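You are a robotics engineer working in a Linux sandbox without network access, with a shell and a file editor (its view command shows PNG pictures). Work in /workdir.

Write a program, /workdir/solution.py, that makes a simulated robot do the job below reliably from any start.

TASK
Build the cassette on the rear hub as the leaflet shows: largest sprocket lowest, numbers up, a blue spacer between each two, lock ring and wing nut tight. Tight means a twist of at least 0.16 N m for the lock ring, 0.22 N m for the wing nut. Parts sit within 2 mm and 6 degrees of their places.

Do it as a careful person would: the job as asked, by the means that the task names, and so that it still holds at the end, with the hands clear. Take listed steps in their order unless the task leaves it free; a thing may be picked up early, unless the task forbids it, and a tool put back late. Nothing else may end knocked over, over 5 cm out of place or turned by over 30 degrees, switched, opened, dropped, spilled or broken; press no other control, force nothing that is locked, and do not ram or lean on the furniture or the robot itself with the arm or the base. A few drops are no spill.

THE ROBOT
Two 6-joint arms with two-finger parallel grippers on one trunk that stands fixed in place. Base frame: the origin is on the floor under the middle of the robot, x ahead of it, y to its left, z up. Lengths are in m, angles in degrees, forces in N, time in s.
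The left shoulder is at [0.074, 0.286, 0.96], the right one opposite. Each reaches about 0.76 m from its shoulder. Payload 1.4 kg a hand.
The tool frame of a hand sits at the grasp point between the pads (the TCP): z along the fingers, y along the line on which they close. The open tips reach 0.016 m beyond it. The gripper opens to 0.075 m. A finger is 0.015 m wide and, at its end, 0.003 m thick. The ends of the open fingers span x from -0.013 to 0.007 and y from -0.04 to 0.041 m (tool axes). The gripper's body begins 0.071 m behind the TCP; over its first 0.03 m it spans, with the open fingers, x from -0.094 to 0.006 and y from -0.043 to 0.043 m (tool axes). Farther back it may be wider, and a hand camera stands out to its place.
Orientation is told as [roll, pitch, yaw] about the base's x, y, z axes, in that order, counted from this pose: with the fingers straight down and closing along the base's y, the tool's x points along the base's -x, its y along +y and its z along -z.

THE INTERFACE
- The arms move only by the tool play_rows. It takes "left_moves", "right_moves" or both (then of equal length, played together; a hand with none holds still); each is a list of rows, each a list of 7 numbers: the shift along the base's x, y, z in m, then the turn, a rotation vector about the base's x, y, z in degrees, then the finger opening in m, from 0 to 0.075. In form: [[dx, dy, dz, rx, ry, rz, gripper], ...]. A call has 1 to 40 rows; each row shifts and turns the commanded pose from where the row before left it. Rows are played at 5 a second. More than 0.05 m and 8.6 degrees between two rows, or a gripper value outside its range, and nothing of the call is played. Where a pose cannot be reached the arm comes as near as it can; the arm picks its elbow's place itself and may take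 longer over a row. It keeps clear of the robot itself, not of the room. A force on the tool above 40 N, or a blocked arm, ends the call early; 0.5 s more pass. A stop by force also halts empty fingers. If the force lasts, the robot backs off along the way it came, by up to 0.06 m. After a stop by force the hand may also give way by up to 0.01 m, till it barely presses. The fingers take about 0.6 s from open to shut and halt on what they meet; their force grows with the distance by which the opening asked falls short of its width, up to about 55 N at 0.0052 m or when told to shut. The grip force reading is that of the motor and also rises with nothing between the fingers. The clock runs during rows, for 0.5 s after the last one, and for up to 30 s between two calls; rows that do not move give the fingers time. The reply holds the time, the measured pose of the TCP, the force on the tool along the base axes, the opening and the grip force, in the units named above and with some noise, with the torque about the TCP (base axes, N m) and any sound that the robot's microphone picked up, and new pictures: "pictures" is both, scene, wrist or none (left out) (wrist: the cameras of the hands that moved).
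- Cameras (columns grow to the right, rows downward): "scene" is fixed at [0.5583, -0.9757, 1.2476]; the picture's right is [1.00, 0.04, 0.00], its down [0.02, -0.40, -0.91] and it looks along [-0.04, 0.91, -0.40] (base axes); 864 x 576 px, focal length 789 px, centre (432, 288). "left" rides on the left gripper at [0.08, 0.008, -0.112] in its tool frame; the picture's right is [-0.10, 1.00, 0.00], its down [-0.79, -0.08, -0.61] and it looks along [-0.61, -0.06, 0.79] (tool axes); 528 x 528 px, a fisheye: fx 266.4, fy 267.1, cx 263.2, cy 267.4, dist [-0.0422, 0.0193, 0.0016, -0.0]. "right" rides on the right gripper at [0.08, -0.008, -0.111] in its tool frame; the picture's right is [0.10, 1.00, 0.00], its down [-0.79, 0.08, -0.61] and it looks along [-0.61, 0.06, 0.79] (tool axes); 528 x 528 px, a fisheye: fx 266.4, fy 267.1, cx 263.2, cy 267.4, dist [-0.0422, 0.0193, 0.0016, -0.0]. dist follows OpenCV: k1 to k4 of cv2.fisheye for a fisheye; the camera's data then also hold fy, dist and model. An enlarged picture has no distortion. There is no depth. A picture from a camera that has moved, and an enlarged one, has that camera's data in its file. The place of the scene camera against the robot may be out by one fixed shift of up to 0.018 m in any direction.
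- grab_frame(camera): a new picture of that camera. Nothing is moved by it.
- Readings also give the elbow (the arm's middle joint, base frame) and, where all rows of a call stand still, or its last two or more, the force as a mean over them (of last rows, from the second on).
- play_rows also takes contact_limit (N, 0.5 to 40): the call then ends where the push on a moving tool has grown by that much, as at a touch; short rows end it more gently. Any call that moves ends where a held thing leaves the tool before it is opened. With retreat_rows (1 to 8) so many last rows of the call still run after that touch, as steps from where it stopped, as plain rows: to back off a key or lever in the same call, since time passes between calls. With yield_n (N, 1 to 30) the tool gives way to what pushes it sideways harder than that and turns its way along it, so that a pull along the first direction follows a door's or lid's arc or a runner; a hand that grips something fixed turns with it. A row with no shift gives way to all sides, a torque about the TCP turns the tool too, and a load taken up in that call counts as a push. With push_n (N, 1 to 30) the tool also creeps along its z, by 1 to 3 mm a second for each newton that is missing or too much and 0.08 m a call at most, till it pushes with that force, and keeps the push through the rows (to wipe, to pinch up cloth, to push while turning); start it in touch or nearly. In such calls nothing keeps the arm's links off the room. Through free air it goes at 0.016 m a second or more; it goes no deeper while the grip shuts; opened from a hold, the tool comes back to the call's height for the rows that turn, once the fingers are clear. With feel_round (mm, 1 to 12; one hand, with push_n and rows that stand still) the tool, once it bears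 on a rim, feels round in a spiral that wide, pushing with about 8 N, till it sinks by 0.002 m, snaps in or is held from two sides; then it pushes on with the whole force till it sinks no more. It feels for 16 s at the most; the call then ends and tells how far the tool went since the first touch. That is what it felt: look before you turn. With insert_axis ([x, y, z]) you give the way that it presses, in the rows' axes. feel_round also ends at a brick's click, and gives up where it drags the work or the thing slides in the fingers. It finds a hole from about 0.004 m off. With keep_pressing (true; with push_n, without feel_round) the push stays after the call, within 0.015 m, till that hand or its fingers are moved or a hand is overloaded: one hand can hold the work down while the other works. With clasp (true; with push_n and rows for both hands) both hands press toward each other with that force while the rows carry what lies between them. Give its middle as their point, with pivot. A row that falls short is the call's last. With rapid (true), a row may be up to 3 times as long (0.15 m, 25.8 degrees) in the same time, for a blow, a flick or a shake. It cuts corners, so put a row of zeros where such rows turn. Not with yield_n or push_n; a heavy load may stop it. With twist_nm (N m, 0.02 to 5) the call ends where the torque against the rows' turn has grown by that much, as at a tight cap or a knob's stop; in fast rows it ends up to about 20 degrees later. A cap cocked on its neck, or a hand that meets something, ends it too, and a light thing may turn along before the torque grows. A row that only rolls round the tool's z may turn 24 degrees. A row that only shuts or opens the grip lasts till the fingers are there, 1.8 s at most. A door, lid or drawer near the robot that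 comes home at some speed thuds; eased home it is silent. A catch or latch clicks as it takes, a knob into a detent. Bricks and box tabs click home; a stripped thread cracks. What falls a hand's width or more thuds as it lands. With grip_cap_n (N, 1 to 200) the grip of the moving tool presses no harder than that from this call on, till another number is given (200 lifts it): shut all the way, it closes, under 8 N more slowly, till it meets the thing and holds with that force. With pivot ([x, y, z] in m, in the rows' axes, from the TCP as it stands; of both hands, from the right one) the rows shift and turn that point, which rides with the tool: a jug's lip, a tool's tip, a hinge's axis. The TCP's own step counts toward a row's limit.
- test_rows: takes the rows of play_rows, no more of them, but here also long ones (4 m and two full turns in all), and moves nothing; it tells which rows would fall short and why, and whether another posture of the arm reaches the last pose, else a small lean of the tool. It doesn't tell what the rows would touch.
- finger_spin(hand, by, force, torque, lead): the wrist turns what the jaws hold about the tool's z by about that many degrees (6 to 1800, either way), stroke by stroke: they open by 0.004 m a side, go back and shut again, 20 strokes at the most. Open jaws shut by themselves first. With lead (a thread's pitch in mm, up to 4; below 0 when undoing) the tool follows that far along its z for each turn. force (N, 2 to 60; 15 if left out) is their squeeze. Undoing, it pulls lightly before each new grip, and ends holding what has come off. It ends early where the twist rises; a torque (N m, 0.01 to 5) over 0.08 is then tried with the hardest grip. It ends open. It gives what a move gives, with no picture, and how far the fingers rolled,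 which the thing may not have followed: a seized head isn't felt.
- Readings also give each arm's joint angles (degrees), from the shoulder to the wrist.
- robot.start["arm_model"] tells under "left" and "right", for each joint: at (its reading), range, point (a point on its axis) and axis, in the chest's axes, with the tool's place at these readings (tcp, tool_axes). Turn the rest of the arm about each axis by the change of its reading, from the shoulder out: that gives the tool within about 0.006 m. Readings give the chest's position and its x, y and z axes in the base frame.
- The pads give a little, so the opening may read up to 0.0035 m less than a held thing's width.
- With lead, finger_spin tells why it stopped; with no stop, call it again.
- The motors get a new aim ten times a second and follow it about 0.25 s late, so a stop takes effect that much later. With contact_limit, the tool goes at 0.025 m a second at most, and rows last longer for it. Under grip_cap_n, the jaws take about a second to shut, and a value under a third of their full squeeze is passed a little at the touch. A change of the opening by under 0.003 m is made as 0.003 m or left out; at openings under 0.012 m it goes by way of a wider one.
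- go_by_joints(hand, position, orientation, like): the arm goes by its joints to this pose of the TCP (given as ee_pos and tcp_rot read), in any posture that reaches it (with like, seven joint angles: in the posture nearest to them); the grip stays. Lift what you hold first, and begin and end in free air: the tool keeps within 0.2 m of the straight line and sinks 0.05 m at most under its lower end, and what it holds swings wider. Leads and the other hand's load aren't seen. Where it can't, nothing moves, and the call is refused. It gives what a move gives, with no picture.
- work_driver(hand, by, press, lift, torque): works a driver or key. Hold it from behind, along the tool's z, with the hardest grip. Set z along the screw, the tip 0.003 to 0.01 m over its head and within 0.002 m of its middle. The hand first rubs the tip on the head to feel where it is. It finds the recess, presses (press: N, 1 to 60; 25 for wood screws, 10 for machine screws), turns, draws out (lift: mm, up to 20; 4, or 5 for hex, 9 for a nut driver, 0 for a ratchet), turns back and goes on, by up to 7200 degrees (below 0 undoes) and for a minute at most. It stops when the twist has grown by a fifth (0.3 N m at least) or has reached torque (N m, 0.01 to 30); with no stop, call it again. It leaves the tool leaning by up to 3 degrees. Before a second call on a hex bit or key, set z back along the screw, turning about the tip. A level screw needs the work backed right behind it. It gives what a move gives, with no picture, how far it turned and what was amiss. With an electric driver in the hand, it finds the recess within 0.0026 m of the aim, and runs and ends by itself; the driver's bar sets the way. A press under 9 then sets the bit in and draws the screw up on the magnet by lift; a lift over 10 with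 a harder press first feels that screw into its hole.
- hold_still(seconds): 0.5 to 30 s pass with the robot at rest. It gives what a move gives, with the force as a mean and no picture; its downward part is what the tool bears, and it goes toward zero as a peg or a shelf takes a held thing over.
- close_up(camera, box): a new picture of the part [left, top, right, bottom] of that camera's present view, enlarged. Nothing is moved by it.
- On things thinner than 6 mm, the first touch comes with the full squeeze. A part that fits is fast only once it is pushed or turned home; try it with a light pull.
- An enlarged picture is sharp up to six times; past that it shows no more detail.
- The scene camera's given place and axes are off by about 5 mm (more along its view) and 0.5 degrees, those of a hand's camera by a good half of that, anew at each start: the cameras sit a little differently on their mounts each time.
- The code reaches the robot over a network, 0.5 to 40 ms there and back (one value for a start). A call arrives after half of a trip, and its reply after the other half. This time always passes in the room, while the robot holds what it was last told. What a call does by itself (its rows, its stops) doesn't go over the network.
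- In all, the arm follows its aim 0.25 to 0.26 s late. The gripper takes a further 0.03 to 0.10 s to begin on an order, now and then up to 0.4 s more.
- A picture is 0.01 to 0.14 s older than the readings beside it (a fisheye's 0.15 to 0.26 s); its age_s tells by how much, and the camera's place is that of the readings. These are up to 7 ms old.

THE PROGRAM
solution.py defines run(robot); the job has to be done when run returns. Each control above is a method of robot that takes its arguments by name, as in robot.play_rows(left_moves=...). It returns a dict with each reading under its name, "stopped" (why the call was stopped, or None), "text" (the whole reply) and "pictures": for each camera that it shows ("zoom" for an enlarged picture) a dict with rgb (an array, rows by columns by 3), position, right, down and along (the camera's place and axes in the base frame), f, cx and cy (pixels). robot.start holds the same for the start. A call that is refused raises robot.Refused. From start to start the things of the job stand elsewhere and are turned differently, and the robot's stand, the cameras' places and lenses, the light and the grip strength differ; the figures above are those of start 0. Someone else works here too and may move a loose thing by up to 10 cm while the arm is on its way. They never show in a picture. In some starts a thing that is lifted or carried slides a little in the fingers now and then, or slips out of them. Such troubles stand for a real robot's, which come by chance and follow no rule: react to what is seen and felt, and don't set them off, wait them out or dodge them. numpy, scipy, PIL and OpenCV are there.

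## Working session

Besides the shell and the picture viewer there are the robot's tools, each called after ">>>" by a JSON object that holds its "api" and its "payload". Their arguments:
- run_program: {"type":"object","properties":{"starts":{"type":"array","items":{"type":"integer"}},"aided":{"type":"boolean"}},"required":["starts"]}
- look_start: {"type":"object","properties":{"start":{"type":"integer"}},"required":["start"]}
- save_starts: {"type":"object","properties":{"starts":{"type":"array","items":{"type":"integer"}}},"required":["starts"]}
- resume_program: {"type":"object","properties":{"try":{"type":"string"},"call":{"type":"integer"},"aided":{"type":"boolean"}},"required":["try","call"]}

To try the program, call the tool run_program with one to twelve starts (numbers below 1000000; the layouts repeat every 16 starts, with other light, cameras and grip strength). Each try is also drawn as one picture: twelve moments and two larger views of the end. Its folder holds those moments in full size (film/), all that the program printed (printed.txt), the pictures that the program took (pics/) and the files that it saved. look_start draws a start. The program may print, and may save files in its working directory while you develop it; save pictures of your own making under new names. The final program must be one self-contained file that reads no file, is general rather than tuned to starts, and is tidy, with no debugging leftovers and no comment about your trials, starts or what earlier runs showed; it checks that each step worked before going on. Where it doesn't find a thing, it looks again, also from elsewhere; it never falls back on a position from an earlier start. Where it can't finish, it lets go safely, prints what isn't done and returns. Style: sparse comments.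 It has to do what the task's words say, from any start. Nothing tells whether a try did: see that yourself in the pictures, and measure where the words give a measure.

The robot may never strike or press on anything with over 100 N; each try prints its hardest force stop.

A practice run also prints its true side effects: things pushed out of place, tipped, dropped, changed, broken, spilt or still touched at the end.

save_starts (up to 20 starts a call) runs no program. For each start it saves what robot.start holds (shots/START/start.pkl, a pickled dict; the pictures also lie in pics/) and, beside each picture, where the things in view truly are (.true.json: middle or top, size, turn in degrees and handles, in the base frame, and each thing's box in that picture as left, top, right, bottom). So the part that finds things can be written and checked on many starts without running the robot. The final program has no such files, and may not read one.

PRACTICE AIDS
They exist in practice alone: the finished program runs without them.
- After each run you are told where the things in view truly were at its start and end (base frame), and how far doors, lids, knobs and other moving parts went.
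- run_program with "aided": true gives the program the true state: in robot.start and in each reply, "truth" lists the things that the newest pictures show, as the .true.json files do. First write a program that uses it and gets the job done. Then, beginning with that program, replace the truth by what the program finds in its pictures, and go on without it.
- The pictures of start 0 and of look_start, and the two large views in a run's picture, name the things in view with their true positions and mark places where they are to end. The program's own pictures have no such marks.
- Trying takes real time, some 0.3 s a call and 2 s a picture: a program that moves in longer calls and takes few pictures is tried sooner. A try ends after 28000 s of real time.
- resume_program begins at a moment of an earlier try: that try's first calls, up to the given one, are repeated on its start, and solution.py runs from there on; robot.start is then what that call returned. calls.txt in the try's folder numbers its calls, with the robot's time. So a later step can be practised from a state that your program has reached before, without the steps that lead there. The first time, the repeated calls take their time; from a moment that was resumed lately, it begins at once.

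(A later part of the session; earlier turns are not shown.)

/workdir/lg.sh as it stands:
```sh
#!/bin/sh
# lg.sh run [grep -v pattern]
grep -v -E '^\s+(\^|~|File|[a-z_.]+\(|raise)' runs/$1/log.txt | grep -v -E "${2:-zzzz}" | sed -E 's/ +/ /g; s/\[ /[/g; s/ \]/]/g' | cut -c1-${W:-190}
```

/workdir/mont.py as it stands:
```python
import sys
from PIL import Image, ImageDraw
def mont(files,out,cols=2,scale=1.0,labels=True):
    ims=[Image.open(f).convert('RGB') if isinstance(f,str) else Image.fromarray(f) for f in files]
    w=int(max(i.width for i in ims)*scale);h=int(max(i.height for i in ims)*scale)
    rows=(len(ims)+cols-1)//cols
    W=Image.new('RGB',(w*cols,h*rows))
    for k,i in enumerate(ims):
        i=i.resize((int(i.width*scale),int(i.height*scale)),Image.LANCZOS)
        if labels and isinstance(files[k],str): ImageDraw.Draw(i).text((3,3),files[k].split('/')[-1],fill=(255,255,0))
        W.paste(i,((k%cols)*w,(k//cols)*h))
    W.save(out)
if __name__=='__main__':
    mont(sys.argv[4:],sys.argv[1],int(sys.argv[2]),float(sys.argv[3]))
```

```bash
cd /workdir && for s in 321 322 325 326 327 328 329; do echo "#### $s"; W=130 ./lg.sh 044_start$s 'settle| site |close|held|FOOT| at |TRUTH' | awk '/NOT ON HUB/ && n++>0 {exit} {print}' | sed -E 's/ hub \[[^]]*\]//' | head -48; done
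```

```text
#### 321
[p58 64.7s] HUB 0.84 [542.85 43.11 891.75] yaw -92.9 tilt [-0.36 -1.43]
[p58 64.7s] CK 85 p0
[p58 64.7s] ===== spoke guard left lean 36 yaw 50 slant 0
[p62 87.4s] sank True [-0.69 0.12 -0.21 0. 0.18 0.02]
[p62 88.9s] w 51.3 of 50.9
[p66 110.5s] eye 0.92 0.71 [-4.91 2.42 -8.36] yaw 50.9 tilt [-16.57 -44.43] [-1.8 -0.9 -0.8]
[p66 110.5s] SEAT spoke guard [-3.74 3.62 28.26] yaw 50.9 tilt [-16.57 -44.43]
[p68 124.3s] w 1.2
[p69 125.1s] eye 0.94 0.72 [-5.04 2.57 -8.48] yaw 51.0 tilt [-16. -43.54] [-3.4 -0.4 1.5]
[p70 128.3s] eye 0.96 0.72 [-7.04 2.99 -7.03] yaw 51.1 tilt [-11.75 -33.38] [1.1 0.9 0.3]
[p71 131.5s] eye 0.95 0.67 [-4.5 1.88 -0.38] yaw 51.3 tilt [-8.18 -22.58] [0. 0.4 0.9]
[p72 134.2s] eye 0.97 0.71 [-4.99 1.91 5.82] yaw 51.2 tilt [-3.98 -11.51] [0.4 0. 1.6]
[p73 136.8s] eye 0.96 0.74 [-4.57 1.99 10.76] yaw 51.2 tilt [-0.79 -2.58] [-0.7 0. 1.8]
[p74 142.9s] eye 0.95 0.75 [1.03 -3.53 11.84] yaw 80.6 tilt [-0.36 0.08] [-1.9 0.5 1.9]
[p75 156.7s] eye 0.95 0.69 [0.89 0.49 -14.02] yaw 79.4 tilt [-1.03 -0.4] [-1.2 1. 1.]
[p76 159.9s] eye 0.95 0.69 [0.35 0.8 -35.91] yaw 79.8 tilt [0.11 -0.25] [-2.3 -0.2 1.8]
[p77 164.6s] eye 0.94 0.72 [0.56 1. -39.36] yaw 80.0 tilt [-0.24 0.21] [1.7 0.2 -2.1]
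[p77 164.6s] SEAT spoke guard [-0.23 0.23 -0.31] yaw 80.0 tilt [-0.24 0.21]
[p77 164.6s] CK 175 p1
[p77 164.6s] ===== 32-tooth sprocket left lean 36 yaw 320.0 slant 0
[p81 187.2s] sank True [0.12 1.01 0.15 0.03 -0.13 0.24]
[p81 189.1s] w 46.4 of 49.8
[p85 211.4s] eye 0.26 0.34 [0.15 3.3 -5.16] yaw -113.8 tilt [-11.92 -30.37] [1.7 0.2 -2.1]
[p86 211.4s] eye 0.91 0.36 [-6.97 3.57 -3.8] yaw -40.8 tilt [-16.12 -32.23] [1.7 0.2 -2.1]
[p86 211.4s] SEAT 32-tooth sprocket [-5.44 5.18 30.33] yaw -40.8 tilt [-16.12 -32.23]
[p88 232.4s] w 1.4
[p89 233.2s] eye 0.88 0.34 [-6.75 3.5 -3.89] yaw -40.8 tilt [-16.11 -32.78] [-1.6 -1.4 1.1]
[p90 236.9s] eye 0.91 0.70 [-6.55 2.26 -2.31] yaw -41.1 tilt [-10.97 -23.27] [0.4 0.6 0.1]
[p91 239.6s] eye 0.89 0.70 [-5.17 1.05 -0.76] yaw -40.9 tilt [-5.97 -12.48] [0.2 1.3 0.5]
[p92 242.2s] eye 0.89 0.73 [-4.82 1.5 0.16] yaw -41.0 tilt [-2.78 -4.65] [0. 0.5 -0.3]
[p93 244.3s] eye 0.88 0.73 [-4.65 1.36 0.23] yaw -40.8 tilt [-2.76 -4.64] [0.1 1.1 0.4]
[p93 244.3s] TROUBLE the 32-tooth sprocket is caught on the freehub
[p95 248.9s] eye 0.16 0.61 [-2.17 -0.75 -8.83] yaw -120.5 tilt [-12. -29.04] [1.1 0.6 -1.]
[p96 248.9s] eye 0.91 0.68 [-5.34 1.16 -1.99] yaw -42.2 tilt [-8.82 -21.] [1.1 0.6 -1.]
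[p96 248.9s] SEAT 32-tooth sprocket [-3.3 3.24 31.58] yaw -42.2 tilt [-8.82 -21.]
[p98 269.4s] w 1.4
[p99 270.1s] eye 0.91 0.74 [-5.85 1.07 -1.67] yaw -42.6 tilt [-8.63 -21.34] [-1.7 -0.7 0.1]
[p100 273.6s] eye 0.90 0.71 [-5.25 1.04 -0.79] yaw -42.2 tilt [-5.35 -11.72] [1.1 1.5 0.9]
[p101 276.3s] eye 0.88 0.72 [-4.15 1.18 0.16] yaw -42.1 tilt [-3.03 -4.64] [-0.8 0.2 0.3]
[p102 278.4s] eye 0.89 0.73 [-4.22 1.11 0.27] yaw -42.1 tilt [-3.01 -4.64] [1. 1.3 -0.1]
[p102 278.4s] TROUBLE the 32-tooth sprocket is caught on the freehub
[p104 282.2s] eye 0.90 0.72 [-5.96 1.08 -1.55] yaw -42.4 tilt [-8.16 -19.42] [1.1 0.3 -1.1]
[p104 282.2s] SEAT 32-tooth sprocket [-3.81 3.28 31.88] yaw -42.4 tilt [-8.16 -19.42]
[p106 298.1s] w 1.4
[p107 298.9s] eye 0.90 0.70 [-6.08 1.35 -1.8] yaw -42.5 tilt [-8.07 -19.88] [-1.4 -0.1 0.7]
[p108 301.6s] eye 0.89 0.73 [-5.26 1.08 -0.71] yaw -42.6 tilt [-4.96 -10.72] [-0.1 0.7 -0.2]
[p109 305.0s] eye 0.88 0.72 [-4.19 0.43 0.34] yaw -42.3 tilt [-3.68 -4.01] [-1.8 -0.7 1.4]
[p110 307.2s] eye 0.87 0.72 [-4.21 0.4 0.34] yaw -42.3 tilt [-3.53 -4.17] [1.4 0.8 -0.3]
#### 322
[p49 51.7s] HUB 0.88 [491.21 197.78 889.1] yaw -91.2 tilt [-0.35 -0.34]
[p49 51.7s] CK 74 p0
[p49 51.7s] ===== spoke guard left lean 36 yaw 50 slant 0
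[p53 77.1s] sank False [0.63 1.55 6.54 0.15 -0.22 0.19]
[p53 78.6s] w 49.0 of 50.9
[p57 97.4s] eye 0.33 0.71 [-1.82 3.49 -12.16] yaw 52.8 tilt [-21.48 -43.48] [-2.4 -1.7 -1.4]
[p58 97.4s] eye 0.94 0.78 [-4.09 3.82 -8.96] yaw 48.7 tilt [-17.01 -45.29] [-2.4 -1.7 -1.4]
[p58 97.4s] SEAT spoke guard [-4.69 2.83 30.01] yaw 48.7 tilt [-17.01 -45.29]
[p60 110.6s] w 1.3
[p61 111.3s] eye 0.95 0.79 [-4.05 3.92 -8.95] yaw 48.6 tilt [-17.11 -44.97] [-2.8 -3.1 -0.2]
[p62 114.5s] eye 0.95 0.76 [-4.22 2.81 -6.44] yaw 48.7 tilt [-12.59 -34.24] [2.2 1.6 0.1]
[p63 117.0s] eye 0.96 0.74 [-2.78 1.43 0.06] yaw 48.9 tilt [-8.37 -23.46] [-0.1 1.2 -0.7]
[p64 119.4s] eye 0.95 0.70 [-3.71 1.13 7.86] yaw 48.5 tilt [-4.16 -11.65] [0.3 0. 1.2]
[p65 123.0s] eye 0.94 0.78 [-2.58 0.69 12.59] yaw 48.6 tilt [0.05 -0.48] [-0.1 -0.1 0.5]
[p66 126.7s] eye 0.94 0.77 [0.5 -1.92 12.07] yaw 70.1 tilt [-0.02 -0.21] [-1.2 -1.1 1.]
[p67 139.8s] eye 0.93 0.71 [1.42 1.23 -12.02] yaw 69.1 tilt [-0.17 -0.42] [-1.3 -0.2 2.5]
[p68 142.6s] eye 0.94 0.77 [0.69 1.44 -38.61] yaw 69.5 tilt [0.04 -0.4] [-1.3 -1.1 1.4]
[p69 147.0s] eye 0.95 0.76 [0.69 1.44 -39.83] yaw 70.1 tilt [-0.24 0.13] [1.4 0. -2.5]
[p69 147.0s] SEAT spoke guard [-0.16 0.1 -0.29] yaw 70.1 tilt [-0.24 0.13]
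[p69 147.0s] CK 160 p1
[p69 147.0s] ===== 32-tooth sprocket left lean 28 yaw 320.0 slant 0
[p73 172.1s] sank False [0.9 0.79 6.81 0.05 -0.24 0.08]
[p73 175.6s] w 0.0 of 49.8
[p73 175.6s] TROUBLE the fingers missed the 32-tooth sprocket
[p73 178.4s] ===== 32-tooth sprocket left lean 32 yaw 280.0 slant 0
[p78 205.2s] sank True [-0.56 0.02 0.43 -0.11 0.14 0.21]
[p78 206.7s] w 46.4 of 49.8
[p82 230.1s] eye 0.17 0.42 [-9.96 5.59 1.07] yaw -2.2 tilt [-12.4 -28.31] [1.4 0. -2.5]
[p83 230.1s] eye 0.93 0.40 [-6.3 4.02 -4.61] yaw -81.9 tilt [-17.28 -33.03] [1.4 0. -2.5]
[p83 230.1s] SEAT 32-tooth sprocket [-6.4 3.85 31.56] yaw -81.9 tilt [-17.28 -33.03]
[p85 252.8s] w 1.3
[p86 253.5s] eye 0.93 0.41 [-5.97 3.76 -4.34] yaw -82.8 tilt [-18.37 -33.23] [0.2 0.3 -0.4]
[p87 257.2s] eye 0.92 0.64 [-6.41 3.45 -3.01] yaw -83.2 tilt [-12.42 -22.87] [2.1 1.7 -0.3]
[p88 260.9s] eye 0.91 0.61 [-4.3 1.3 -1.23] yaw -82.8 tilt [-6.95 -12.63] [1.6 3.8 -0.6]
[p89 264.7s] eye 0.89 0.63 [-2.69 -0.13 -0.12] yaw -82.8 tilt [-1.23 -1.87] [-1.3 -0.1 0.6]
[p90 267.2s] eye 0.89 0.62 [-2.67 -0.09 -0.18] yaw -82.8 tilt [-1.23 -1.86] [0.6 0.6 1.2]
[p90 267.2s] TROUBLE the 32-tooth sprocket is caught on the freehub
[p92 273.2s] eye 0.12 0.49 [0.45 2.87 -2.18] yaw 84.3 tilt [-17.01 -32.86] [1.1 1.5 -0.9]
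[p93 273.2s] eye 0.15 0.55 [-7.43 0.67 -12.71] yaw 134.4 tilt [3.35 -20.27] [1.1 1.5 -0.9]
[p94 273.2s] eye 0.15 0.58 [-5.65 0.34 0.44] yaw 71.7 tilt [21.42 -34.7] [1.1 1.5 -0.9]
[p95 273.2s] eye 0.11 0.35 [2.66 -0.61 -11.33] yaw 40.1 tilt [-38.72 13.04] [1.1 1.5 -0.9]
[p96 273.2s] eye 0.68 0.62 [-2.27 -0.02 -0.08] yaw -83.7 tilt [-4.12 -7.5] [1.1 1.5 -0.9]
[p96 273.2s] SEAT 32-tooth sprocket [-1.61 1.03 34.88] yaw -83.7 tilt [-4.12 -7.5]
[p98 316.5s] w 1.3
[p99 317.2s] eye 0.90 0.60 [-2.23 -0.08 -0.83] yaw -83.8 tilt [-4.64 -7.69] [-1.3 -1.2 0.8]
[p100 321.8s] eye 0.90 0.63 [-3.19 0.48 -0.] yaw -84.0 tilt [-0.72 -1.44] [-0.8 -1.3 1.2]
[p101 324.3s] eye 0.89 0.63 [-3.2 0.47 0.02] yaw -84.0 tilt [-0.72 -1.44] [-0.6 0.3 -0.8]
[p101 324.3s] TROUBLE the 32-tooth sprocket is caught on the freehub
#### 325
[p58 65.1s] HUB 0.87 [439.23 151.14 889.93] yaw -88.3 tilt [-0.68 0.21]
[p58 65.1s] CK 89 p0
[p58 65.1s] ===== spoke guard left lean 28 yaw 40 slant 0
[p62 97.1s] sank True [0.93 -0.26 -1.32 -0.17 -0.07 -0.02]
[p62 98.5s] w 51.5 of 50.9
[p66 121.4s] eye 0.92 0.77 [-3.93 3.45 -9.01] yaw 36.6 tilt [-17.57 -45.06] [-3.1 1. -0.4]
[p66 121.4s] SEAT spoke guard [-4.01 3.35 29.1] yaw 36.6 tilt [-17.57 -45.06]
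[p68 133.7s] w 1.3
[p69 134.5s] eye 0.91 0.75 [-4.07 3.49 -8.77] yaw 36.5 tilt [-17.65 -44.48] [-1.7 -0.9 -0.4]
[p70 137.0s] eye 0.94 0.78 [-4.26 2.94 -6.26] yaw 36.8 tilt [-13.11 -33.67] [0.7 2.4 0.5]
[p71 140.3s] eye 0.95 0.70 [-1.91 2.59 2.64] yaw 36.6 tilt [-8.86 -22.62] [-0.1 0.8 0.3]
[p72 143.2s] eye 0.96 0.71 [-3.56 1.87 7.5] yaw 36.5 tilt [-4.27 -11.52] [0.9 0.2 1.5]
[p73 145.8s] eye 0.94 0.79 [-2.85 1.09 9.99] yaw 36.6 tilt [-0.56 -0.98] [-0.7 -0.3 0.9]
[p74 150.6s] eye 0.95 0.78 [0.66 -1.13 11.83] yaw 69.9 tilt [-0.09 0.35] [-2.2 0.2 0.3]
[p75 161.9s] eye 0.94 0.71 [1.59 1.24 -13.98] yaw 69.6 tilt [-0.84 -1.15] [-1. 0.1 2.2]
[p76 164.3s] eye 0.94 0.74 [0.84 1.53 -35.98] yaw 69.8 tilt [-0.05 -0.57] [-1.8 -2.2 1.7]
[p77 169.5s] eye 0.95 0.77 [1.03 1.45 -39.85] yaw 70.0 tilt [-0.19 0.13] [0.6 0.5 -1.6]
[p77 169.5s] SEAT spoke guard [-0.13 0.12 -0.18] yaw 70.0 tilt [-0.19 0.13]
[p77 169.5s] CK 179 p1
[p77 169.5s] ===== 32-tooth sprocket left lean 28 yaw 320.0 slant 0
[p81 195.3s] sank True [1.11 -0.55 0.04 0.13 -0.28 0.11]
[p81 197.0s] w 46.5 of 49.8
[p85 219.9s] eye 0.20 0.40 [-12.81 2.61 3.9] yaw 39.4 tilt [-3.76 -30.46] [0.6 0.5 -1.6]
[p86 219.9s] eye 0.93 0.40 [-7.25 1.45 -4.28] yaw -41.5 tilt [-12.1 -35.86] [0.6 0.5 -1.6]
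[p86 219.9s] SEAT 32-tooth sprocket [-5.27 3.8 29.17] yaw -41.5 tilt [-12.1 -35.86]
[p88 241.3s] w 1.3
[p89 242.0s] eye 0.92 0.39 [-7.12 2.2 -3.88] yaw -41.7 tilt [-12.09 -35.75] [-0.8 -1.3 0.1]
[p90 245.9s] eye 0.92 0.56 [-6.3 1.59 -2.44] yaw -42.0 tilt [-7.73 -25.11] [1.6 1. 0.4]
[p91 249.1s] eye 0.91 0.57 [-4.96 1.12 -1.2] yaw -41.8 tilt [-4.61 -13.88] [1.2 1.6 0.3]
[p92 252.3s] eye 0.91 0.64 [-3.35 0.53 -0.18] yaw -41.7 tilt [-1.49 -3.17] [-1. -0.7 0.1]
[p93 254.9s] eye 0.91 0.64 [-3.33 0.57 -0.21] yaw -41.7 tilt [-1.5 -3.17] [-0.4 1.1 -1.2]
[p93 254.9s] TROUBLE the 32-tooth sprocket is caught on the freehub
[p95 259.0s] eye 0.19 0.54 [-5.17 2.97 0.04] yaw 34.5 tilt [-11.86 -36.33] [0. 1.1 -1.4]
[p96 259.0s] eye 0.91 0.53 [-5.02 1.03 -2.37] yaw -44.4 tilt [-8.77 -19.43] [0. 1.1 -1.4]
[p96 259.0s] SEAT 32-tooth sprocket [-3.4 2.91 31.61] yaw -44.4 tilt [-8.77 -19.43]
[p98 281.1s] w 1.3
[p99 281.9s] eye 0.92 0.58 [-5. 1.19 -2.33] yaw -44.6 tilt [-9.34 -19.39] [0.3 -0.3 1.5]
[p100 285.2s] eye 0.91 0.59 [-6.44 1.36 -1.45] yaw -44.6 tilt [-5.06 -10.95] [0.3 0.6 1.]
[p101 288.4s] eye 0.91 0.62 [-5.27 0.79 -0.28] yaw -44.5 tilt [-1.54 -2.36] [-0.3 0. -0.1]
[p102 291.1s] eye 0.91 0.61 [-5.22 0.76 -0.27] yaw -44.4 tilt [-1.52 -2.36] [0.9 1.1 0.3]
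[p102 291.1s] TROUBLE the 32-tooth sprocket is caught on the freehub
[p104 295.2s] eye 0.21 0.53 [0.28 -0.05 2.44] yaw -173.6 tilt [-4.8 -18.65] [0.5 1.7 -0.4]
[p105 295.2s] eye 0.15 0.59 [-9.52 6.43 3.53] yaw -94.9 tilt [-12.57 -19.07] [0.5 1.7 -0.4]
[p106 295.2s] eye 0.18 0.54 [-5.98 -4.58 -2.77] yaw 93.7 tilt [28.2 -24.83] [0.5 1.7 -0.4]
[p107 295.2s] eye 0.12 0.40 [6.24 10.16 0.72] yaw -120.3 tilt [-25.81 28.91] [0.5 1.7 -0.4]
[p108 295.2s] eye 0.90 0.58 [-5.16 1.11 -1.24] yaw -44.5 tilt [-4.64 -10.07] [0.5 1.7 -0.4]
[p108 295.2s] SEAT 32-tooth sprocket [-3.53 3.02 32.72] yaw -44.5 tilt [-4.64 -10.07]
[p110 336.9s] w 1.3
#### 326
[p60 64.2s] HUB 0.81 [578.84 147.26 890.92] yaw 162.1 tilt [-0.18 -1.12]
[p60 64.2s] CK 89 p0
[p60 64.2s] ===== spoke guard left lean 36 yaw 170 slant 0
[p64 89.7s] sank False [1.17 0.54 6.69 -0.02 -0.16 -0.02]
[p64 92.8s] w 0.0 of 50.9
[p64 92.8s] TROUBLE the fingers missed the spoke guard
[p64 95.6s] ===== spoke guard left lean 32 yaw 160 slant 0
[p67 112.0s] sank False [1.98 -0.09 11.75 0.36 -0.35 -0.15]
[p67 112.0s] TROUBLE something keeps the fingers from the spoke guard
[p67 115.2s] ===== spoke guard left lean 32 yaw 140 slant 0
[p70 129.4s] sank True [-0.62 -1.49 -1.67 0.16 0.68 -0.11]
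[p70 130.7s] w 51.7 of 50.9
[p74 151.7s] eye 0.21 0.65 [-6.45 -4.01 -12.19] yaw 140.7 tilt [35.69 -30.12] [-2.6 -0.5 -1.1]
[p75 151.7s] eye 0.96 0.76 [-3.8 -5.22 -8.36] yaw 141.0 tilt [39.82 -23.27] [-2.6 -0.5 -1.1]
[p75 151.7s] SEAT spoke guard [-1.71 -5.83 31.43] yaw 141.0 tilt [39.82 -23.27]
[p77 171.4s] w 1.3
[p78 172.1s] eye 0.94 0.75 [-4.07 -5.1 -8.68] yaw 140.8 tilt [39.87 -23.44] [1. 0.9 1.]
[p79 175.2s] eye 0.95 0.76 [-4.97 -6.39 -7.18] yaw 140.3 tilt [30.12 -17.77] [2.5 2.8 0.5]
[p80 178.3s] eye 0.93 0.66 [-2.21 -4.16 -3.28] yaw 140.8 tilt [20.34 -11.88] [2.7 2. -0.1]
[p81 181.9s] eye 0.96 0.72 [-0.34 -4.52 3.88] yaw 140.9 tilt [10.36 -6.48] [0.1 1. -0.2]
[p82 185.1s] eye 0.94 0.68 [-1.02 -2.04 6.21] yaw 140.9 tilt [0.77 -0.64] [-1. -1.4 0.6]
[p83 188.4s] eye 0.93 0.71 [1.94 0.07 7.84] yaw 149.9 tilt [0.53 -0.34] [-2. 0.1 0.7]
[p84 199.7s] eye 0.92 0.67 [-0.78 0.6 -10.94] yaw 149.4 tilt [0.88 0.19] [-1.3 -0.2 1.9]
[p85 202.1s] eye 0.93 0.61 [-0.83 0.05 -38.91] yaw 149.8 tilt [0.79 -0.19] [-3.1 -1.9 1.8]
[p86 206.8s] eye 0.93 0.63 [-0.79 0.02 -39.12] yaw 150.0 tilt [-0.03 -0.31] [1. 0.4 -1.6]
[p86 206.8s] SEAT spoke guard [-0.07 -0.21 -0.38] yaw 150.0 tilt [-0.03 -0.31]
[p86 206.8s] CK 220 p1
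[p86 206.8s] ===== 32-tooth sprocket left lean 36 yaw 80.0 slant 0
[p90 230.2s] sank False [0.89 -0.02 7.46 0.12 -0.49 -0.15]
[p90 233.3s] w 0.0 of 49.8
[p90 233.3s] TROUBLE the fingers missed the 32-tooth sprocket
[p90 236.2s] ===== 32-tooth sprocket left lean 32 yaw 120.0 slant 0
[p94 261.4s] sank False [1.96 0.62 3.97 0.04 -0.32 0.03]
[p94 262.9s] w 46.4 of 49.8
[p98 288.8s] eye 0.19 0.33 [-2.23 -12.81 5.64] yaw -124.7 tilt [24.42 -14.68] [1. 0.4 -1.6]
[p99 288.8s] eye 0.92 0.32 [-3.72 -5.97 -4.] yaw 120.9 tilt [30.96 -19.59] [1. 0.4 -1.6]
[p99 288.8s] SEAT 32-tooth sprocket [-1.98 -6.5 33.55] yaw 120.9 tilt [30.96 -19.59]
[p101 314.4s] w 1.5
[p102 315.1s] eye 0.90 0.37 [-3.74 -6.13 -3.27] yaw 120.8 tilt [31.77 -20.28] [-0.6 -0.4 0.8]
[p103 318.8s] eye 0.90 0.34 [-4.6 -7.13 -2.89] yaw 120.5 tilt [21.68 -14.08] [1.6 2.1 0.]
[p104 322.7s] eye 0.88 0.67 [-1.63 -4.73 -1.06] yaw 120.7 tilt [12.04 -7.51] [1.1 1.5 0.1]
[p105 325.9s] eye 0.86 0.68 [-0.78 -4.61 0.03] yaw 120.7 tilt [1.98 -1.43] [-0.2 -0.1 0.]
[p106 328.4s] eye 0.86 0.67 [-0.75 -4.54 0.09] yaw 120.7 tilt [1.89 -1.35] [0.7 0.2 0.3]
[p106 328.4s] TROUBLE the 32-tooth sprocket is caught on the freehub
[p108 334.3s] eye 0.13 0.41 [-8.03 -12.21 2.97] yaw -54.3 tilt [31.14 -17.81] [1.4 0.5 -1.2]
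[p109 334.3s] eye 0.20 0.64 [-2.22 1. 1.87] yaw -86.7 tilt [24.49 -5.] [1.4 0.5 -1.2]
[p110 334.3s] eye 0.15 0.61 [6.74 -1.21 -11.19] yaw -103.9 tilt [-0.44 30.8] [1.4 0.5 -1.2]
[p111 334.3s] eye 0.13 0.42 [-0.42 -1.56 -7.2] yaw 79.9 tilt [-17.18 -34.71] [1.4 0.5 -1.2]
#### 327
[p58 58.3s] HUB 0.89 [391.53 148.49 890.13] yaw -91.6 tilt [-0.02 -0.76]
[p58 58.3s] CK 85 p0
[p58 58.3s] ===== spoke guard left lean 28 yaw 40 slant 0
[p61 74.3s] sank True [0.39 -0.09 -1.19 -0.07 -0.08 -0.04]
[p61 75.9s] w 50.2 of 50.9
[p65 97.2s] eye 0.94 0.76 [-5.2 0.54 -5.97] yaw 37.5 tilt [-2.6 -47.75] [-3.3 0.1 -1.2]
[p65 97.2s] SEAT spoke guard [-3.19 2.8 29.43] yaw 37.5 tilt [-2.6 -47.75]
[p67 112.5s] w 1.3
[p68 113.2s] eye 0.93 0.74 [-5.36 0.48 -5.94] yaw 37.6 tilt [-2.32 -46.79] [-0.9 -1.3 1.6]
[p69 115.7s] eye 0.91 0.75 [-6.78 0.21 -4.97] yaw 37.3 tilt [-1.32 -35.94] [1.7 2.4 -0.3]
[p70 118.2s] eye 0.92 0.69 [-4.59 -0.57 1.78] yaw 37.3 tilt [-1. -23.98] [0.3 0. 0.3]
[p71 121.8s] eye 0.91 0.69 [-4.16 -0.64 5.05] yaw 37.5 tilt [-0.33 -12.3] [-0.1 0.5 1.5]
[p72 124.6s] eye 0.91 0.72 [-3.31 1.05 7.88] yaw 37.5 tilt [-0.25 -1.11] [-1.4 -0.8 1.6]
[p73 128.9s] eye 0.93 0.70 [-0.44 0.74 10.64] yaw 69.5 tilt [0.27 0.05] [-0.8 0. 0.8]
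[p74 141.9s] eye 0.95 0.71 [0.74 0.25 -11.31] yaw 69.6 tilt [-0.47 -0.7] [-0.4 -0.3 0.7]
[p75 144.8s] eye 0.97 0.74 [0.17 0.72 -35.91] yaw 69.9 tilt [-0.22 -0.43] [-1.7 -0.8 1.2]
[p76 149.9s] eye 0.96 0.76 [0.16 0.62 -38.77] yaw 70.0 tilt [-0.23 0.14] [1.4 0.1 -1.6]
[p76 149.9s] SEAT spoke guard [-0.23 0.21 -0.21] yaw 70.0 tilt [-0.23 0.14]
[p76 149.9s] CK 166 p1
[p76 149.9s] ===== 32-tooth sprocket left lean 28 yaw 320.0 slant 0
[p79 169.4s] sank True [-0.19 1.36 -0.28 0.11 0.12 0.09]
[p79 171.2s] w 46.4 of 49.8
[p83 191.8s] eye 0.21 0.39 [-0.39 -1.98 -9.74] yaw 113.2 tilt [0.61 -31.97] [1.4 0.1 -1.6]
[p84 191.8s] eye 0.93 0.39 [-7.38 0.72 -3.73] yaw -38.5 tilt [-10.54 -36.2] [1.4 0.1 -1.6]
[p84 191.8s] SEAT 32-tooth sprocket [-5.36 2.96 29.65] yaw -38.5 tilt [-10.54 -36.2]
[p86 214.1s] w 1.5
[p87 214.8s] eye 0.90 0.38 [-7.48 0.6 -3.61] yaw -38.5 tilt [-10.19 -36.59] [-1.4 -1.9 0.4]
[p88 217.7s] eye 0.91 0.70 [-6.13 0.74 -1.42] yaw -38.8 tilt [-6.46 -25.29] [0.4 0.4 0.8]
[p89 221.1s] eye 0.90 0.71 [-4.9 0.02 0.18] yaw -38.6 tilt [-3.21 -13.85] [1.7 2.8 0.8]
[p90 223.7s] eye 0.91 0.74 [-2.31 -0.4 0.39] yaw -38.3 tilt [-1.29 -2.85] [-1.2 0. 1.]
[p91 225.7s] eye 0.92 0.75 [-2.29 -0.3 0.35] yaw -38.3 tilt [-1.41 -2.96] [1.2 0.8 -0.5]
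[p91 225.7s] TROUBLE the 32-tooth sprocket is caught on the freehub
[p93 229.4s] eye 0.15 0.66 [-11.8 1.83 6.61] yaw -86.9 tilt [-10.44 -35.52] [-0.1 2. -1.]
[p94 229.4s] eye 0.21 0.64 [-6.93 0.58 -4.99] yaw 38.8 tilt [-0.85 -21.64] [-0.1 2. -1.]
[p95 229.4s] eye 0.17 0.67 [-2.77 -4.68 -2.99] yaw -62.2 tilt [26.07 -18.89] [-0.1 2. -1.]
[p96 229.4s] eye 0.12 0.45 [9.46 4.21 -2.75] yaw -117.7 tilt [-34.59 16.93] [-0.1 2. -1.]
[p97 229.4s] eye 0.89 0.72 [-2.84 0.06 -0.15] yaw -35.5 tilt [-2.17 -14.45] [-0.1 2. -1.]
[p97 229.4s] SEAT 32-tooth sprocket [-1.55 1.44 34.26] yaw -35.5 tilt [-2.17 -14.45]
[p99 272.2s] w 1.3
[p100 272.9s] eye 0.92 0.73 [-3.03 0.02 -0.11] yaw -35.3 tilt [-2.08 -14.48] [-0.2 -0.5 1.2]
[p101 275.5s] eye 0.91 0.72 [-3.26 -0.06 0.01] yaw -35.3 tilt [-1.54 -8.42] [-0.9 0.3 1.3]
[p102 278.0s] eye 0.92 0.71 [-2.87 -0.28 0.35] yaw -35.6 tilt [-1.24 -3.92] [-0.4 -0.3 2.2]
[p103 280.8s] eye 0.91 0.73 [-2.71 -0.26 0.32] yaw -35.4 tilt [-1.27 -3.96] [0.1 -0.4 0.]
[p103 280.8s] TROUBLE the 32-tooth sprocket is caught on the freehub
[p105 284.6s] eye 0.91 0.71 [-3.18 0.34 -0.5] yaw -34.1 tilt [-3.2 -11.78] [0.1 0.9 -2.3]
[p105 284.6s] SEAT 32-tooth sprocket [-1.88 1.75 33.89] yaw -34.1 tilt [-3.2 -11.78]
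[p107 298.6s] w 1.3
[p108 299.3s] eye 0.90 0.69 [-3.17 0.53 -0.74] yaw -33.8 tilt [-3.19 -11.6] [-1.6 -1.4 0.4]
#### 328
[p57 62.3s] HUB 0.88 [440.88 150.85 888.99] yaw -87.4 tilt [-1.21 0.54]
[p57 62.3s] CK 86 p0
[p57 62.3s] ===== spoke guard left lean 28 yaw 40 slant 0
[p60 82.4s] sank True [0.47 1.29 0.15 0.35 -0.33 0.07]
[p60 84.0s] w 51.2 of 50.9
[p64 105.8s] eye 0.93 0.77 [-4.74 2.03 -6.91] yaw 39.9 tilt [-9.65 -47.44] [-3.3 -1.3 -1.3]
[p64 105.8s] SEAT spoke guard [-3.74 3.2 29.8] yaw 39.9 tilt [-9.65 -47.44]
[p66 123.8s] w 1.2
[p67 124.5s] eye 0.93 0.77 [-4.5 2.46 -7.17] yaw 40.0 tilt [-9.5 -47.31] [-0.5 -0.3 1.5]
[p68 127.0s] eye 0.94 0.76 [-6.1 3.63 -5.38] yaw 40.1 tilt [-6.73 -35.62] [2.3 2.1 0.7]
[p69 130.2s] eye 0.93 0.71 [-2.28 5.84 1.98] yaw 39.6 tilt [-4.58 -24.28] [-0.1 -0.2 1.]
[p70 132.8s] eye 0.96 0.74 [-2.97 4.14 5.7] yaw 39.5 tilt [-2.38 -12.2] [0. 0.8 -0.3]
[p71 135.3s] eye 0.94 0.75 [-1.62 2.49 6.55] yaw 39.6 tilt [-0.43 -0.84] [-0.8 -1.3 1.4]
[p72 139.8s] eye 0.93 0.78 [2.09 3.47 10.04] yaw 69.3 tilt [0.09 -0.04] [0.1 -0.7 1.6]
[p73 149.0s] eye 0.94 0.71 [1.39 1.37 -11.86] yaw 69.2 tilt [-0.93 -0.88] [-1. -0.6 1.3]
[p74 155.2s] eye 0.95 0.76 [0.93 0.88 -38.52] yaw 69.9 tilt [0.16 0.03] [-0.6 -0.9 0.8]
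[p75 160.3s] eye 0.96 0.77 [0.93 0.87 -39.43] yaw 70.0 tilt [-0.24 0.17] [0.5 1.4 -1.2]
[p75 160.3s] SEAT spoke guard [0.08 -0.07 -0.19] yaw 70.0 tilt [-0.24 0.17]
[p75 160.3s] CK 172 p1
[p75 160.3s] ===== 32-tooth sprocket left lean 28 yaw 320.0 slant 0
[p79 183.3s] sank True [0.7 1.66 -0.56 -0.07 -0.15 0.13]
[p79 185.0s] w 46.6 of 49.8
[p83 205.1s] eye 0.19 0.36 [-12.74 2.61 7.1] yaw 41.6 tilt [-2.11 -28.52] [0.5 1.4 -1.2]
[p84 205.1s] eye 0.92 0.40 [-5.16 1.72 -3.62] yaw -40.7 tilt [-13.48 -34.6] [0.5 1.4 -1.2]
[p84 205.1s] SEAT 32-tooth sprocket [-3.83 3.28 30.67] yaw -40.7 tilt [-13.48 -34.6]
[p86 227.1s] w 1.4
[p87 227.8s] eye 0.92 0.37 [-5.2 1.85 -3.55] yaw -40.6 tilt [-13.37 -34.97] [-1.5 -1. 0.2]
[p88 230.9s] eye 0.91 0.41 [-5.21 1.39 -2.28] yaw -40.6 tilt [-8.91 -23.87] [0.5 1.6 0.2]
[p89 234.0s] eye 0.89 0.72 [-5.21 1.23 -1.38] yaw -40.8 tilt [-5.16 -12.78] [1.8 2.8 0.]
[p90 236.7s] eye 0.89 0.73 [-1.84 -0.67 0.02] yaw -40.8 tilt [-0.97 -1.58] [-1.1 -0.9 0.5]
[p91 238.8s] eye 0.88 0.72 [-1.84 -0.66 0.03] yaw -40.8 tilt [-0.96 -1.59] [-0.7 0.3 0.6]
[p91 238.8s] TROUBLE the 32-tooth sprocket is caught on the freehub
[p93 242.6s] eye 0.15 0.68 [-11.97 4.52 6.84] yaw 91.9 tilt [-12.49 -32.82] [0.7 1.1 -1.4]
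[p94 242.6s] eye 0.18 0.73 [-7.73 -3.25 -5.86] yaw 34.0 tilt [0.83 -21.89] [0.7 1.1 -1.4]
[p95 242.6s] eye 0.19 0.71 [4.62 -9.48 -3.81] yaw 111.7 tilt [35.17 1.9] [0.7 1.1 -1.4]
[p96 242.6s] eye 0.17 0.48 [10.13 8.64 -3.02] yaw -31.6 tilt [-24.86 28.61] [0.7 1.1 -1.4]
[p97 242.6s] eye 0.90 0.72 [-0.6 -0.58 -2.86] yaw -39.9 tilt [0.52 -11.56] [0.7 1.1 -1.4]
[p97 242.6s] SEAT 32-tooth sprocket [-0.05 0.04 32.46] yaw -39.9 tilt [0.52 -11.56]
[p99 285.8s] w 1.4
[p100 286.6s] eye 0.89 0.72 [-0.71 -0.67 -2.63] yaw -39.9 tilt [0.53 -11.65] [-0.6 -2.4 0.3]
[p101 290.1s] eye 0.89 0.73 [-0.95 -0.56 -0.31] yaw -40.4 tilt [-0.93 -1.77] [-0.5 -2.2 1.4]
[p102 292.2s] eye 0.88 0.73 [-0.94 -0.55 -0.34] yaw -40.4 tilt [-0.97 -1.82] [-1.3 -0.5 -1.5]
[p102 292.2s] TROUBLE the 32-tooth sprocket is caught on the freehub
[p104 296.6s] eye 0.90 0.73 [-0.75 -0.7 -2.61] yaw -40.2 tilt [0.76 -11.43] [0.6 0.1 -2.]
[p104 296.6s] SEAT 32-tooth sprocket [-0.07 0.06 32.55] yaw -40.2 tilt [0.76 -11.43]
[p106 310.2s] w 1.4
[p107 310.9s] eye 0.90 0.73 [-0.69 -0.65 -2.63] yaw -40.3 tilt [0.4 -11.77] [-0.1 -1. 0.4]
[p108 314.3s] eye 0.90 0.74 [-0.58 -0.93 -4.07] yaw -41.0 tilt [-1.6 -2.63] [-1.2 -1. -0.1]
#### 329
[p58 62.5s] HUB 0.88 [492.96 96.84 891.19] yaw -89.6 tilt [-0.76 -0.3]
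[p58 62.5s] CK 85 p0
[p58 62.5s] ===== spoke guard left lean 28 yaw 50 slant 0
[p62 95.0s] sank False [0.8 0.45 2.65 0.09 -0.12 0.04]
[p62 96.5s] w 50.5 of 50.9
[p66 115.1s] eye 0.91 0.81 [-4.6 2.57 -8.62] yaw 47.6 tilt [-16.51 -44.97] [-2.8 -0.3 -1.7]
[p66 115.1s] SEAT spoke guard [-3.61 3.57 28.19] yaw 47.6 tilt [-16.51 -44.97]
[p68 130.4s] w 1.3
[p69 131.1s] eye 0.93 0.78 [-4.78 2.8 -8.57] yaw 47.8 tilt [-15.44 -44.04] [-0.9 0.2 1.1]
[p70 134.4s] eye 0.96 0.78 [-6.48 3.31 -6.84] yaw 48.0 tilt [-11.12 -33.17] [1.3 0.9 0.1]
[p71 136.9s] eye 0.95 0.75 [-3.67 1.54 -3.34] yaw 47.4 tilt [-7.95 -22.61] [0.3 0.1 0.6]
[p72 140.1s] eye 0.96 0.76 [-3.56 1.77 3.97] yaw 47.6 tilt [-4.03 -11.42] [-0.7 0.1 0.7]
[p73 142.5s] eye 0.93 0.71 [-2.45 0.01 5.74] yaw 47.6 tilt [-0.57 -0.69] [-1. 0.4 1.2]
[p74 148.8s] eye 0.94 0.79 [-0.88 1.49 11.33] yaw 80.1 tilt [-0.6 -0.22] [-0.6 -0.2 0.6]
[p75 160.5s] eye 0.94 0.73 [1.01 1.15 -12.32] yaw 79.6 tilt [-1.15 -0.27] [-1.5 -1. 1.]
[p76 164.7s] eye 0.95 0.76 [0.51 0.97 -35.3] yaw 80.3 tilt [-0. 0.02] [-2.1 -1. 1.9]
[p77 169.1s] eye 0.95 0.77 [0.7 1.06 -39.42] yaw 80.0 tilt [-0.26 0.21] [0.8 1.2 -2.]
[p77 169.1s] SEAT spoke guard [-0.19 0.2 -0.2] yaw 80.0 tilt [-0.26 0.21]
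[p77 169.1s] CK 180 p1
[p77 169.1s] ===== 32-tooth sprocket left lean 28 yaw 320.0 slant 0
[p81 189.2s] sank True [0.09 2.18 0.2 0.07 -0.14 0.26]
[p81 190.9s] w 46.4 of 49.8
[p85 218.0s] eye 0.15 0.37 [-4.8 7.83 -3.81] yaw 123.0 tilt [-5.71 -30.06] [0.8 1.2 -2.]
[p86 218.0s] eye 0.93 0.36 [-5.18 5.4 -4.14] yaw -38.4 tilt [-29.25 -21.51] [0.8 1.2 -2.]
[p86 218.0s] SEAT 32-tooth sprocket [-5.4 5.17 32.13] yaw -38.4 tilt [-29.25 -21.51]
[p88 242.5s] w 1.5
[p89 243.2s] eye 0.91 0.42 [-5.21 5.43 -4.15] yaw -38.5 tilt [-29.3 -21.42] [-0.3 0.5 0.9]
[p90 246.1s] eye 0.91 0.42 [-3.64 4.49 -2.12] yaw -38.3 tilt [-19.99 -14.74] [0.8 0.1 -0.3]
[p91 249.2s] eye 0.91 0.76 [-3.2 3.52 -0.82] yaw -38.3 tilt [-10.96 -7.95] [0.9 0.7 0.7]
[p92 252.5s] eye 0.91 0.76 [-1.77 1.5 0.43] yaw -38.4 tilt [-1.46 -1.19] [-0.7 -0.5 1.3]
[p93 254.5s] eye 0.91 0.76 [-1.77 1.5 0.44] yaw -38.4 tilt [-1.39 -1.24] [0.8 -0.5 0.2]
[p93 254.5s] TROUBLE the 32-tooth sprocket is caught on the freehub
[p95 258.8s] eye 0.11 0.43 [5.74 2.82 -2.49] yaw -124.2 tilt [-29.52 -23.31] [0.8 0.6 -2.]
[p96 258.8s] eye 0.14 0.63 [3.34 -0.66 2.84] yaw -155.9 tilt [-14.99 -20.09] [0.8 0.6 -2.]
[p97 258.8s] eye 0.18 0.70 [-4.27 -1.9 -3.67] yaw -98.2 tilt [24.08 -32.22] [0.8 0.6 -2.]
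[p98 258.8s] eye 0.13 0.42 [9.89 5.21 2.24] yaw 15.0 tilt [-14.53 37.08] [0.8 0.6 -2.]
[p99 258.8s] eye 0.91 0.74 [-2.11 1.88 -0.44] yaw -37.8 tilt [-5.49 -3.06] [0.8 0.6 -2.]
[p99 258.8s] SEAT 32-tooth sprocket [-2. 2. 35.42] yaw -37.8 tilt [-5.49 -3.06]
[p101 300.6s] w 1.5
[p102 301.3s] eye 0.91 0.78 [-2.24 1.87 -0.17] yaw -37.7 tilt [-5.33 -2.71] [-0.8 -1.9 1.9]
[p103 304.3s] eye 0.90 0.77 [-1.57 1.12 0.27] yaw -37.8 tilt [-1.83 -0.95] [-1.2 -0.2 0.6]
[p104 306.4s] eye 0.91 0.78 [-1.57 1.11 0.28] yaw -37.8 tilt [-1.83 -0.95] [1.7 -0.3 -2.7]
[p104 306.4s] TROUBLE the 32-tooth sprocket is caught on the freehub
[p106 310.8s] eye 0.91 0.75 [-1.16 0.83 -0.36] yaw -36.4 tilt [-6.81 -4.42] [0.4 0.9 -1.6]
[p106 310.8s] SEAT 32-tooth sprocket [-0.99 1. 35.44] yaw -36.4 tilt [-6.81 -4.42]
[p108 324.0s] w 1.3
[p109 324.7s] eye 0.90 0.73 [-0.99 1.13 -0.51] yaw -36.5 tilt [-7.3 -4.1] [-1.2 -0.7 -0.1]
[p110 327.2s] eye 0.90 0.74 [-2.12 1.71 0.21] yaw -36.5 tilt [-1.97 -0.98] [0. -0.8 1.]
```

```bash
cd /workdir && cat dev.py | head -90; sed -n '/^def search/,$p' src/b_vision.py
```

```text
"""offline helpers"""
import os,glob,json,pickle,sys,time
import numpy as np, cv2
from PIL import Image
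_src=''.join(open(f).read() for f in sorted(glob.glob('/workdir/src/[a-x]_*.py')))
exec(compile(_src,'solution_src','exec'))
from mont import mont
np.set_printoptions(precision=2,suppress=True,linewidth=170)
def loadpic(n):
    n=n.replace('.png','')
    c=pickle.load(open(n+'.pkl','rb')) if os.path.exists(n+'.pkl') else json.load(open(n+'.json'))
    c['rgb']=np.array(Image.open(n+'.png').convert('RGB')); return c
def loadview(n):
    c=loadpic(n); return View(c,camera_pose(c))
def overlay(view,items,k=2,gamma=1.0,crop=None):
    im=(255*(view.rgb/255.)**gamma).astype(np.uint8)
    im=cv2.resize(im,None,fx=k,fy=k,interpolation=cv2.INTER_CUBIC); al=[]
    for it in items:
        shape,pose=it[:2]; others=it[2] if len(it)>2 else ()
        _,px,n,o=shape.edges(view,pose,others); al.append(px)
        for p,oo in zip(px,o):
            cv2.circle(im,tuple(int(round(x*16)) for x in (p+0.5)*k-0.5),12,(255,0,0) if oo else (0,200,0),-1,cv2.LINE_AA,4)
    if crop and len(np.vstack(al)):
        px=np.vstack(al)*k; c=(px.max(0)+px.min(0))/2; h=np.ptp(px,axis=0).max()*0.58+6
        M=np.array([[crop/2/h,0,crop/2-c[0]*crop/2/h],[0,crop/2/h,crop/2-c[1]*crop/2/h]])
        im=cv2.warpAffine(im,M,(crop,crop),flags=cv2.INTER_AREA)
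    return im
def truth(i):
    T={}
    for c in ['scene','left','right']:
        for t in json.load(open(f'/workdir/shots/{i}/pics/000_{c}.true.json'))['things']:
            T[(t['name'],tuple(t['centre']))]=t
    return list(T.values())
def groups(items,sh,span=5,rq=0.5):
    """items: (view,pose[,others]); prints radial/height residual for each circle or silhouette of the model"""
    G={}
    for it in items:
        v,pose=it[:2]
        P,px,n,o=sh.edges(v,pose,it[2] if len(it)>2 else ())
        off,st=edge_peaks(cv2.GaussianBlur(v.rgb.astype(np.float32),(0,0),0.8),px,n,span)
        b=(st/(1+(off/(.7*span))**2)**2).argmax(1); r=np.arange(len(P)); m=off[r,b]; s=st[r,b]
        gr,gz=[((v.project(pose@(P+MM*d))-px)*n).sum(1) for d in (unit(P*[1,1,0]),Z)]
        lv=np.array(sorted({round(x*1000,2) for bb in sh.bodies if hasattr(bb,'low') for x in (bb.low,bb.high)}))
        for p,*row in zip(P*1000,gr,gz,m,s):
            z=round(p[2],2) if len(lv) and abs(lv-p[2]).min()<1e-3 else 999
            G.setdefault((z,round(np.hypot(*p[:2])/rq)*rq),[]).append(row)
    for k in sorted(G):
        A=np.array(G[k]); ok=A[:,3]>.3
        if len(A)<15*len(items)/4 : continue
        if ok.sum()<10: print(k,'n',len(A),'not seen'); continue
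        B=A[ok]; w=np.ones(len(B))
        for _ in range(10):
            x=np.linalg.solve((B[:,:2].T*w)@B[:,:2]+np.eye(2)*3,(B[:,:2].T*w)@B[:,2]); e=B[:,2]-B[:,:2]@x; w=1/(1+(e/.8)**2)**2
        print(k,'n',len(A),'seen %.2f'%(np.sum(abs(e)<1)/len(A)),'dr %.2f dz %.2f'%tuple(x))
class Up(pickle.Unpickler):
    def persistent_load(self,k): return globals()[k[1]] if k[0]=='cls' else k[1]
def records(run):
    u=Up(open(run+'/rec.pkl','rb')); out=[]
    while True:
        try: out.append(u.load())
        except (EOFError,pickle.UnpicklingError): return out
def fat(run,d):
    v=View.__new__(View); v.__dict__.update(d); v.rgb=np.array(Image.open(picfiles(run)[d["rgb"]-1]).convert('RGB')); v.smooth=cv2.GaussianBlur(v.rgb.astype(np.float32),(0,0),.8); return v
def brief(p): return '%s yaw %.1f tilt %s'%(p.p*1000,p.yaw,rotvec(swing(Z,p.R[:,2]))[:2])
def picfiles(run): return sorted((f for f in glob.glob(run+'/pics/*_zoom.png') if not os.path.basename(f).startswith('000_')),key=lambda f:int(os.path.basename(f).split('_')[0]))
def cells014(st):
    run=f'runs/014_start{st}'; R=records(run); out=[]
    for f in picfiles(run):
        c=json.load(open(f[:-3]+'json'))
        for r in R:
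            if abs(c['f']-r['view']['focal'][0])<.01 and abs(c['cx']-r['view']['centre'][0])<.01 and norm(r['view']['pose'].p-c['position'])<.02:
                d=dict(r['view']); d['rgb']=picfiles(run).index(f)+1; out.append((fat(run,d),r['cell'],r['blind']))
    return out
def log(*a): print(*a)
def record(*a,**k): pass
def offline(run,cls=None,name='state.pkl'):
    d=pickle.load(open(run+'/'+name,'rb')); cls=cls or Carrier
    class R: pass
    st=pickle.load(open('/workdir/shots/0/start.pkl','rb')); r=R(); r.start=st; b=cls(r)
    for p,x in zip(b.parts,d['parts']): p.pose=None if x is None else Pose(*x)
    b.hub=Pose(*d['hub'])
    for n,a in b.arms.items():
        e=d['arms'][n]; a.base=e['base']; a.offset=e['offset']; a.mount=Pose(*e['mount']); a.read=Pose(*e['read']); a.aim=Pose(*e['aim'])
    return b
def rehome(v,hub):
    w=View.__new__(View); w.__dict__.update(v.__dict__); w.pose=hub.inv@v.pose; return w
def polarity(items,sh,span=3):
    """residual (px) against the brightness step along the normal"""
    M=[]
    for it in items:
def search(view, shape, guesses, radius, others=(), count=1):
    """Slides each guess across the view; gives (match, pose) where they match best, the best first."""
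    size = view.pixel_size(guesses[0].p)
    shrink = min(1.0, size / (0.45 * MM))
    reach, field = int(radius / size * shrink) + 2, view.grain(shrink)
    field = np.pad(field, ((reach + 2, reach + 2),) * 2 + ((0, 0),))
    found = []
    for guess in guesses:
        _, px, normal, _ = shape.edges(view, guess, others)
        if len(px) < 20:
            continue
        px = (px + 0.5) * shrink - 0.5
        low, high = np.floor(px.min(0)).astype(int) + 2, np.rint(px.max(0)).astype(int) + 2 * reach + 3
        score = correlate(field[low[1]:high[1], low[0]:high[0]], px, normal)
        across = view.pose.R.T[:2] * MM
        gain = view.project(guess.p + across) - view.project(guess.p)
        for best, at in summits(score, count, shape.radius / size * shrink):
            found.append((best, guess.shifted(np.linalg.solve(gain.T, (at - reach) / shrink) @ across)))
    return sorted(found, key=lambda f: -f[0])


def edge_peaks(image, px, normal, span):
    """Along each normal: the offsets of the edges met, and their strength."""
    steps = np.arange(-span - 1, span + 1.1, 0.5)
    line = px[:, None] + steps[:, None] * normal[:, None]
    along = normal[:, None, ::-1] * [1, -1]
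    across = sample(image, line + 0.5 * normal[:, None]) - sample(image, line - 0.5 * normal[:, None])
    slant = sample(image, line + 0.5 * along) - sample(image, line - 0.5 * along)
    s = np.linalg.norm(across, axis=2)
    before, here, after = s[:, :-2], s[:, 1:-1], s[:, 2:]
    peak = (here > before) & (here >= after) & (np.linalg.norm(slant, axis=2)[:, 1:-1] < 0.5 * here)
    offset = steps[1:-1] + 0.25 * (before - after) / np.minimum(before + after - 2 * here, -1e-6)
    return np.where(peak, offset, 0), np.where(peak, here ** 2 / (here ** 2 + 40), 0)


def agreement(view, shape, pose, others=()):
    """How well the shape's edges meet those in the view, as it stands."""
    _, px, normal, _ = shape.edges(view, pose, others)
    if not len(px):
        return 0.0
    offset, strength = edge_peaks(view.smooth, px, normal, 3)
    return (strength / (1 + (offset / 1.2) ** 2)).max(1).mean()


class Fit:
    """The pose at which a shape's edges meet those in the views.

    loose: how far the guess may be out, in m along and in degrees about its own axes.
    score: the share of the edges that were found. doubt: the covariance of the position.
    """

    def __init__(self, views, shape, guess, loose, others=(), spans=(8, 5, 3, 2, 2), start=None):
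        self.pose, self.score, self.doubt = start or guess, 0.0, np.eye(3)
        self.guess, self.prior, self.swell = guess, np.diag(1 / np.r_[loose, 0.5] ** 2), 0.0
        for span in spans:
            edges = [shape.edges(view, self.pose, others) for view in views]
            if min(len(e[0]) for e in edges) < 12:
                self.score = 0.0
                return
            peaks = [edge_peaks(view.smooth, e[1], e[2], span) for view, e in zip(views, edges)]
            offset, strength = (np.vstack(p) for p in zip(*peaks))
            outline = np.hstack([e[3] for e in edges])
            for width in (0.6 * span, 0.45 * span, 0.35 * span):
                self.step(views, edges, offset, strength, outline, width)

    def step(self, views, edges, offset, strength, outline, width):
        def shown(pose):
            return np.hstack([((v.project(pose @ p) - px) * n).sum(1) for v, (p, px, n, _) in zip(views, edges)])

        def moved(x):
            return self.pose @ Pose(x[:3], rot(x[3:6]))

        now, nudge = shown(self.pose), np.r_[[0.01 * MM] * 3, [0.02] * 3]
        slope = np.stack([(shown(moved(d)) - now) / d.sum() for d in np.diag(nudge)] + [outline], -1)
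        miss = offset - (now + self.swell * outline)[:, None]
        weight = strength / (1 + (miss / width) ** 2) ** 2
        rows, best = np.arange(len(now)), weight.argmax(1)
        miss, weight = miss[rows, best], weight[rows, best] * np.where(outline, 1.0, 0.4)
        close = (abs(miss) < 1.0) * np.minimum(1, 3 * strength[rows, best])
        self.score = float(np.average(close, weights=np.where(outline, 1.0, 0.4)))
        off = self.guess.inv @ self.pose
        weighted = slope.T * weight / (2 * width ** 2)
        info = weighted @ slope + self.prior
        x = np.linalg.solve(info, weighted @ miss - self.prior @ np.r_[off.p, rotvec(off.R), self.swell])
        self.doubt = self.pose.R @ np.linalg.inv(info)[:3, :3] @ self.pose.R.T
        self.pose, self.swell = moved(x), self.swell + x[6]


def locate(views, shape, guesses, radius, slack=(1, 1, 1), others=(), tries=3, rise=None):
    """The best fit within a radius of any of the guesses, turned from it by about the slack, raised by about the rise."""
    ray = guesses[0].p - views[0].pose.p
    pace = max(np.clip(1.2 * MM * norm(ray) / shape.radius, 3 * MM, 10 * MM), len(guesses) * radius / 60)
    depths = np.arange(-int(radius / pace), int(radius / pace) + 1) * pace
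    starts = search(views[0], shape, [g.shifted(unit(ray) * d) for d in depths for g in guesses], radius, others)
    starts = [start for _, start in starts[:tries]]

    def fit_from(start, **options):
        guess = min(guesses, key=lambda g: norm(g.R - start.R))
        return Fit(views, shape, guess, [radius, radius, rise or radius, *slack], others, start=start, **options)

    fits = [fit_from(start) for start in starts]
    if not any(fit.score > 0.7 for fit in fits):
        fits += [fit_from(start, spans=(20, 14, 10, 7, 5, 3, 2, 2)) for start in guesses[:1] + starts[:2]]
    return max(fits, key=lambda fit: fit.score)
```

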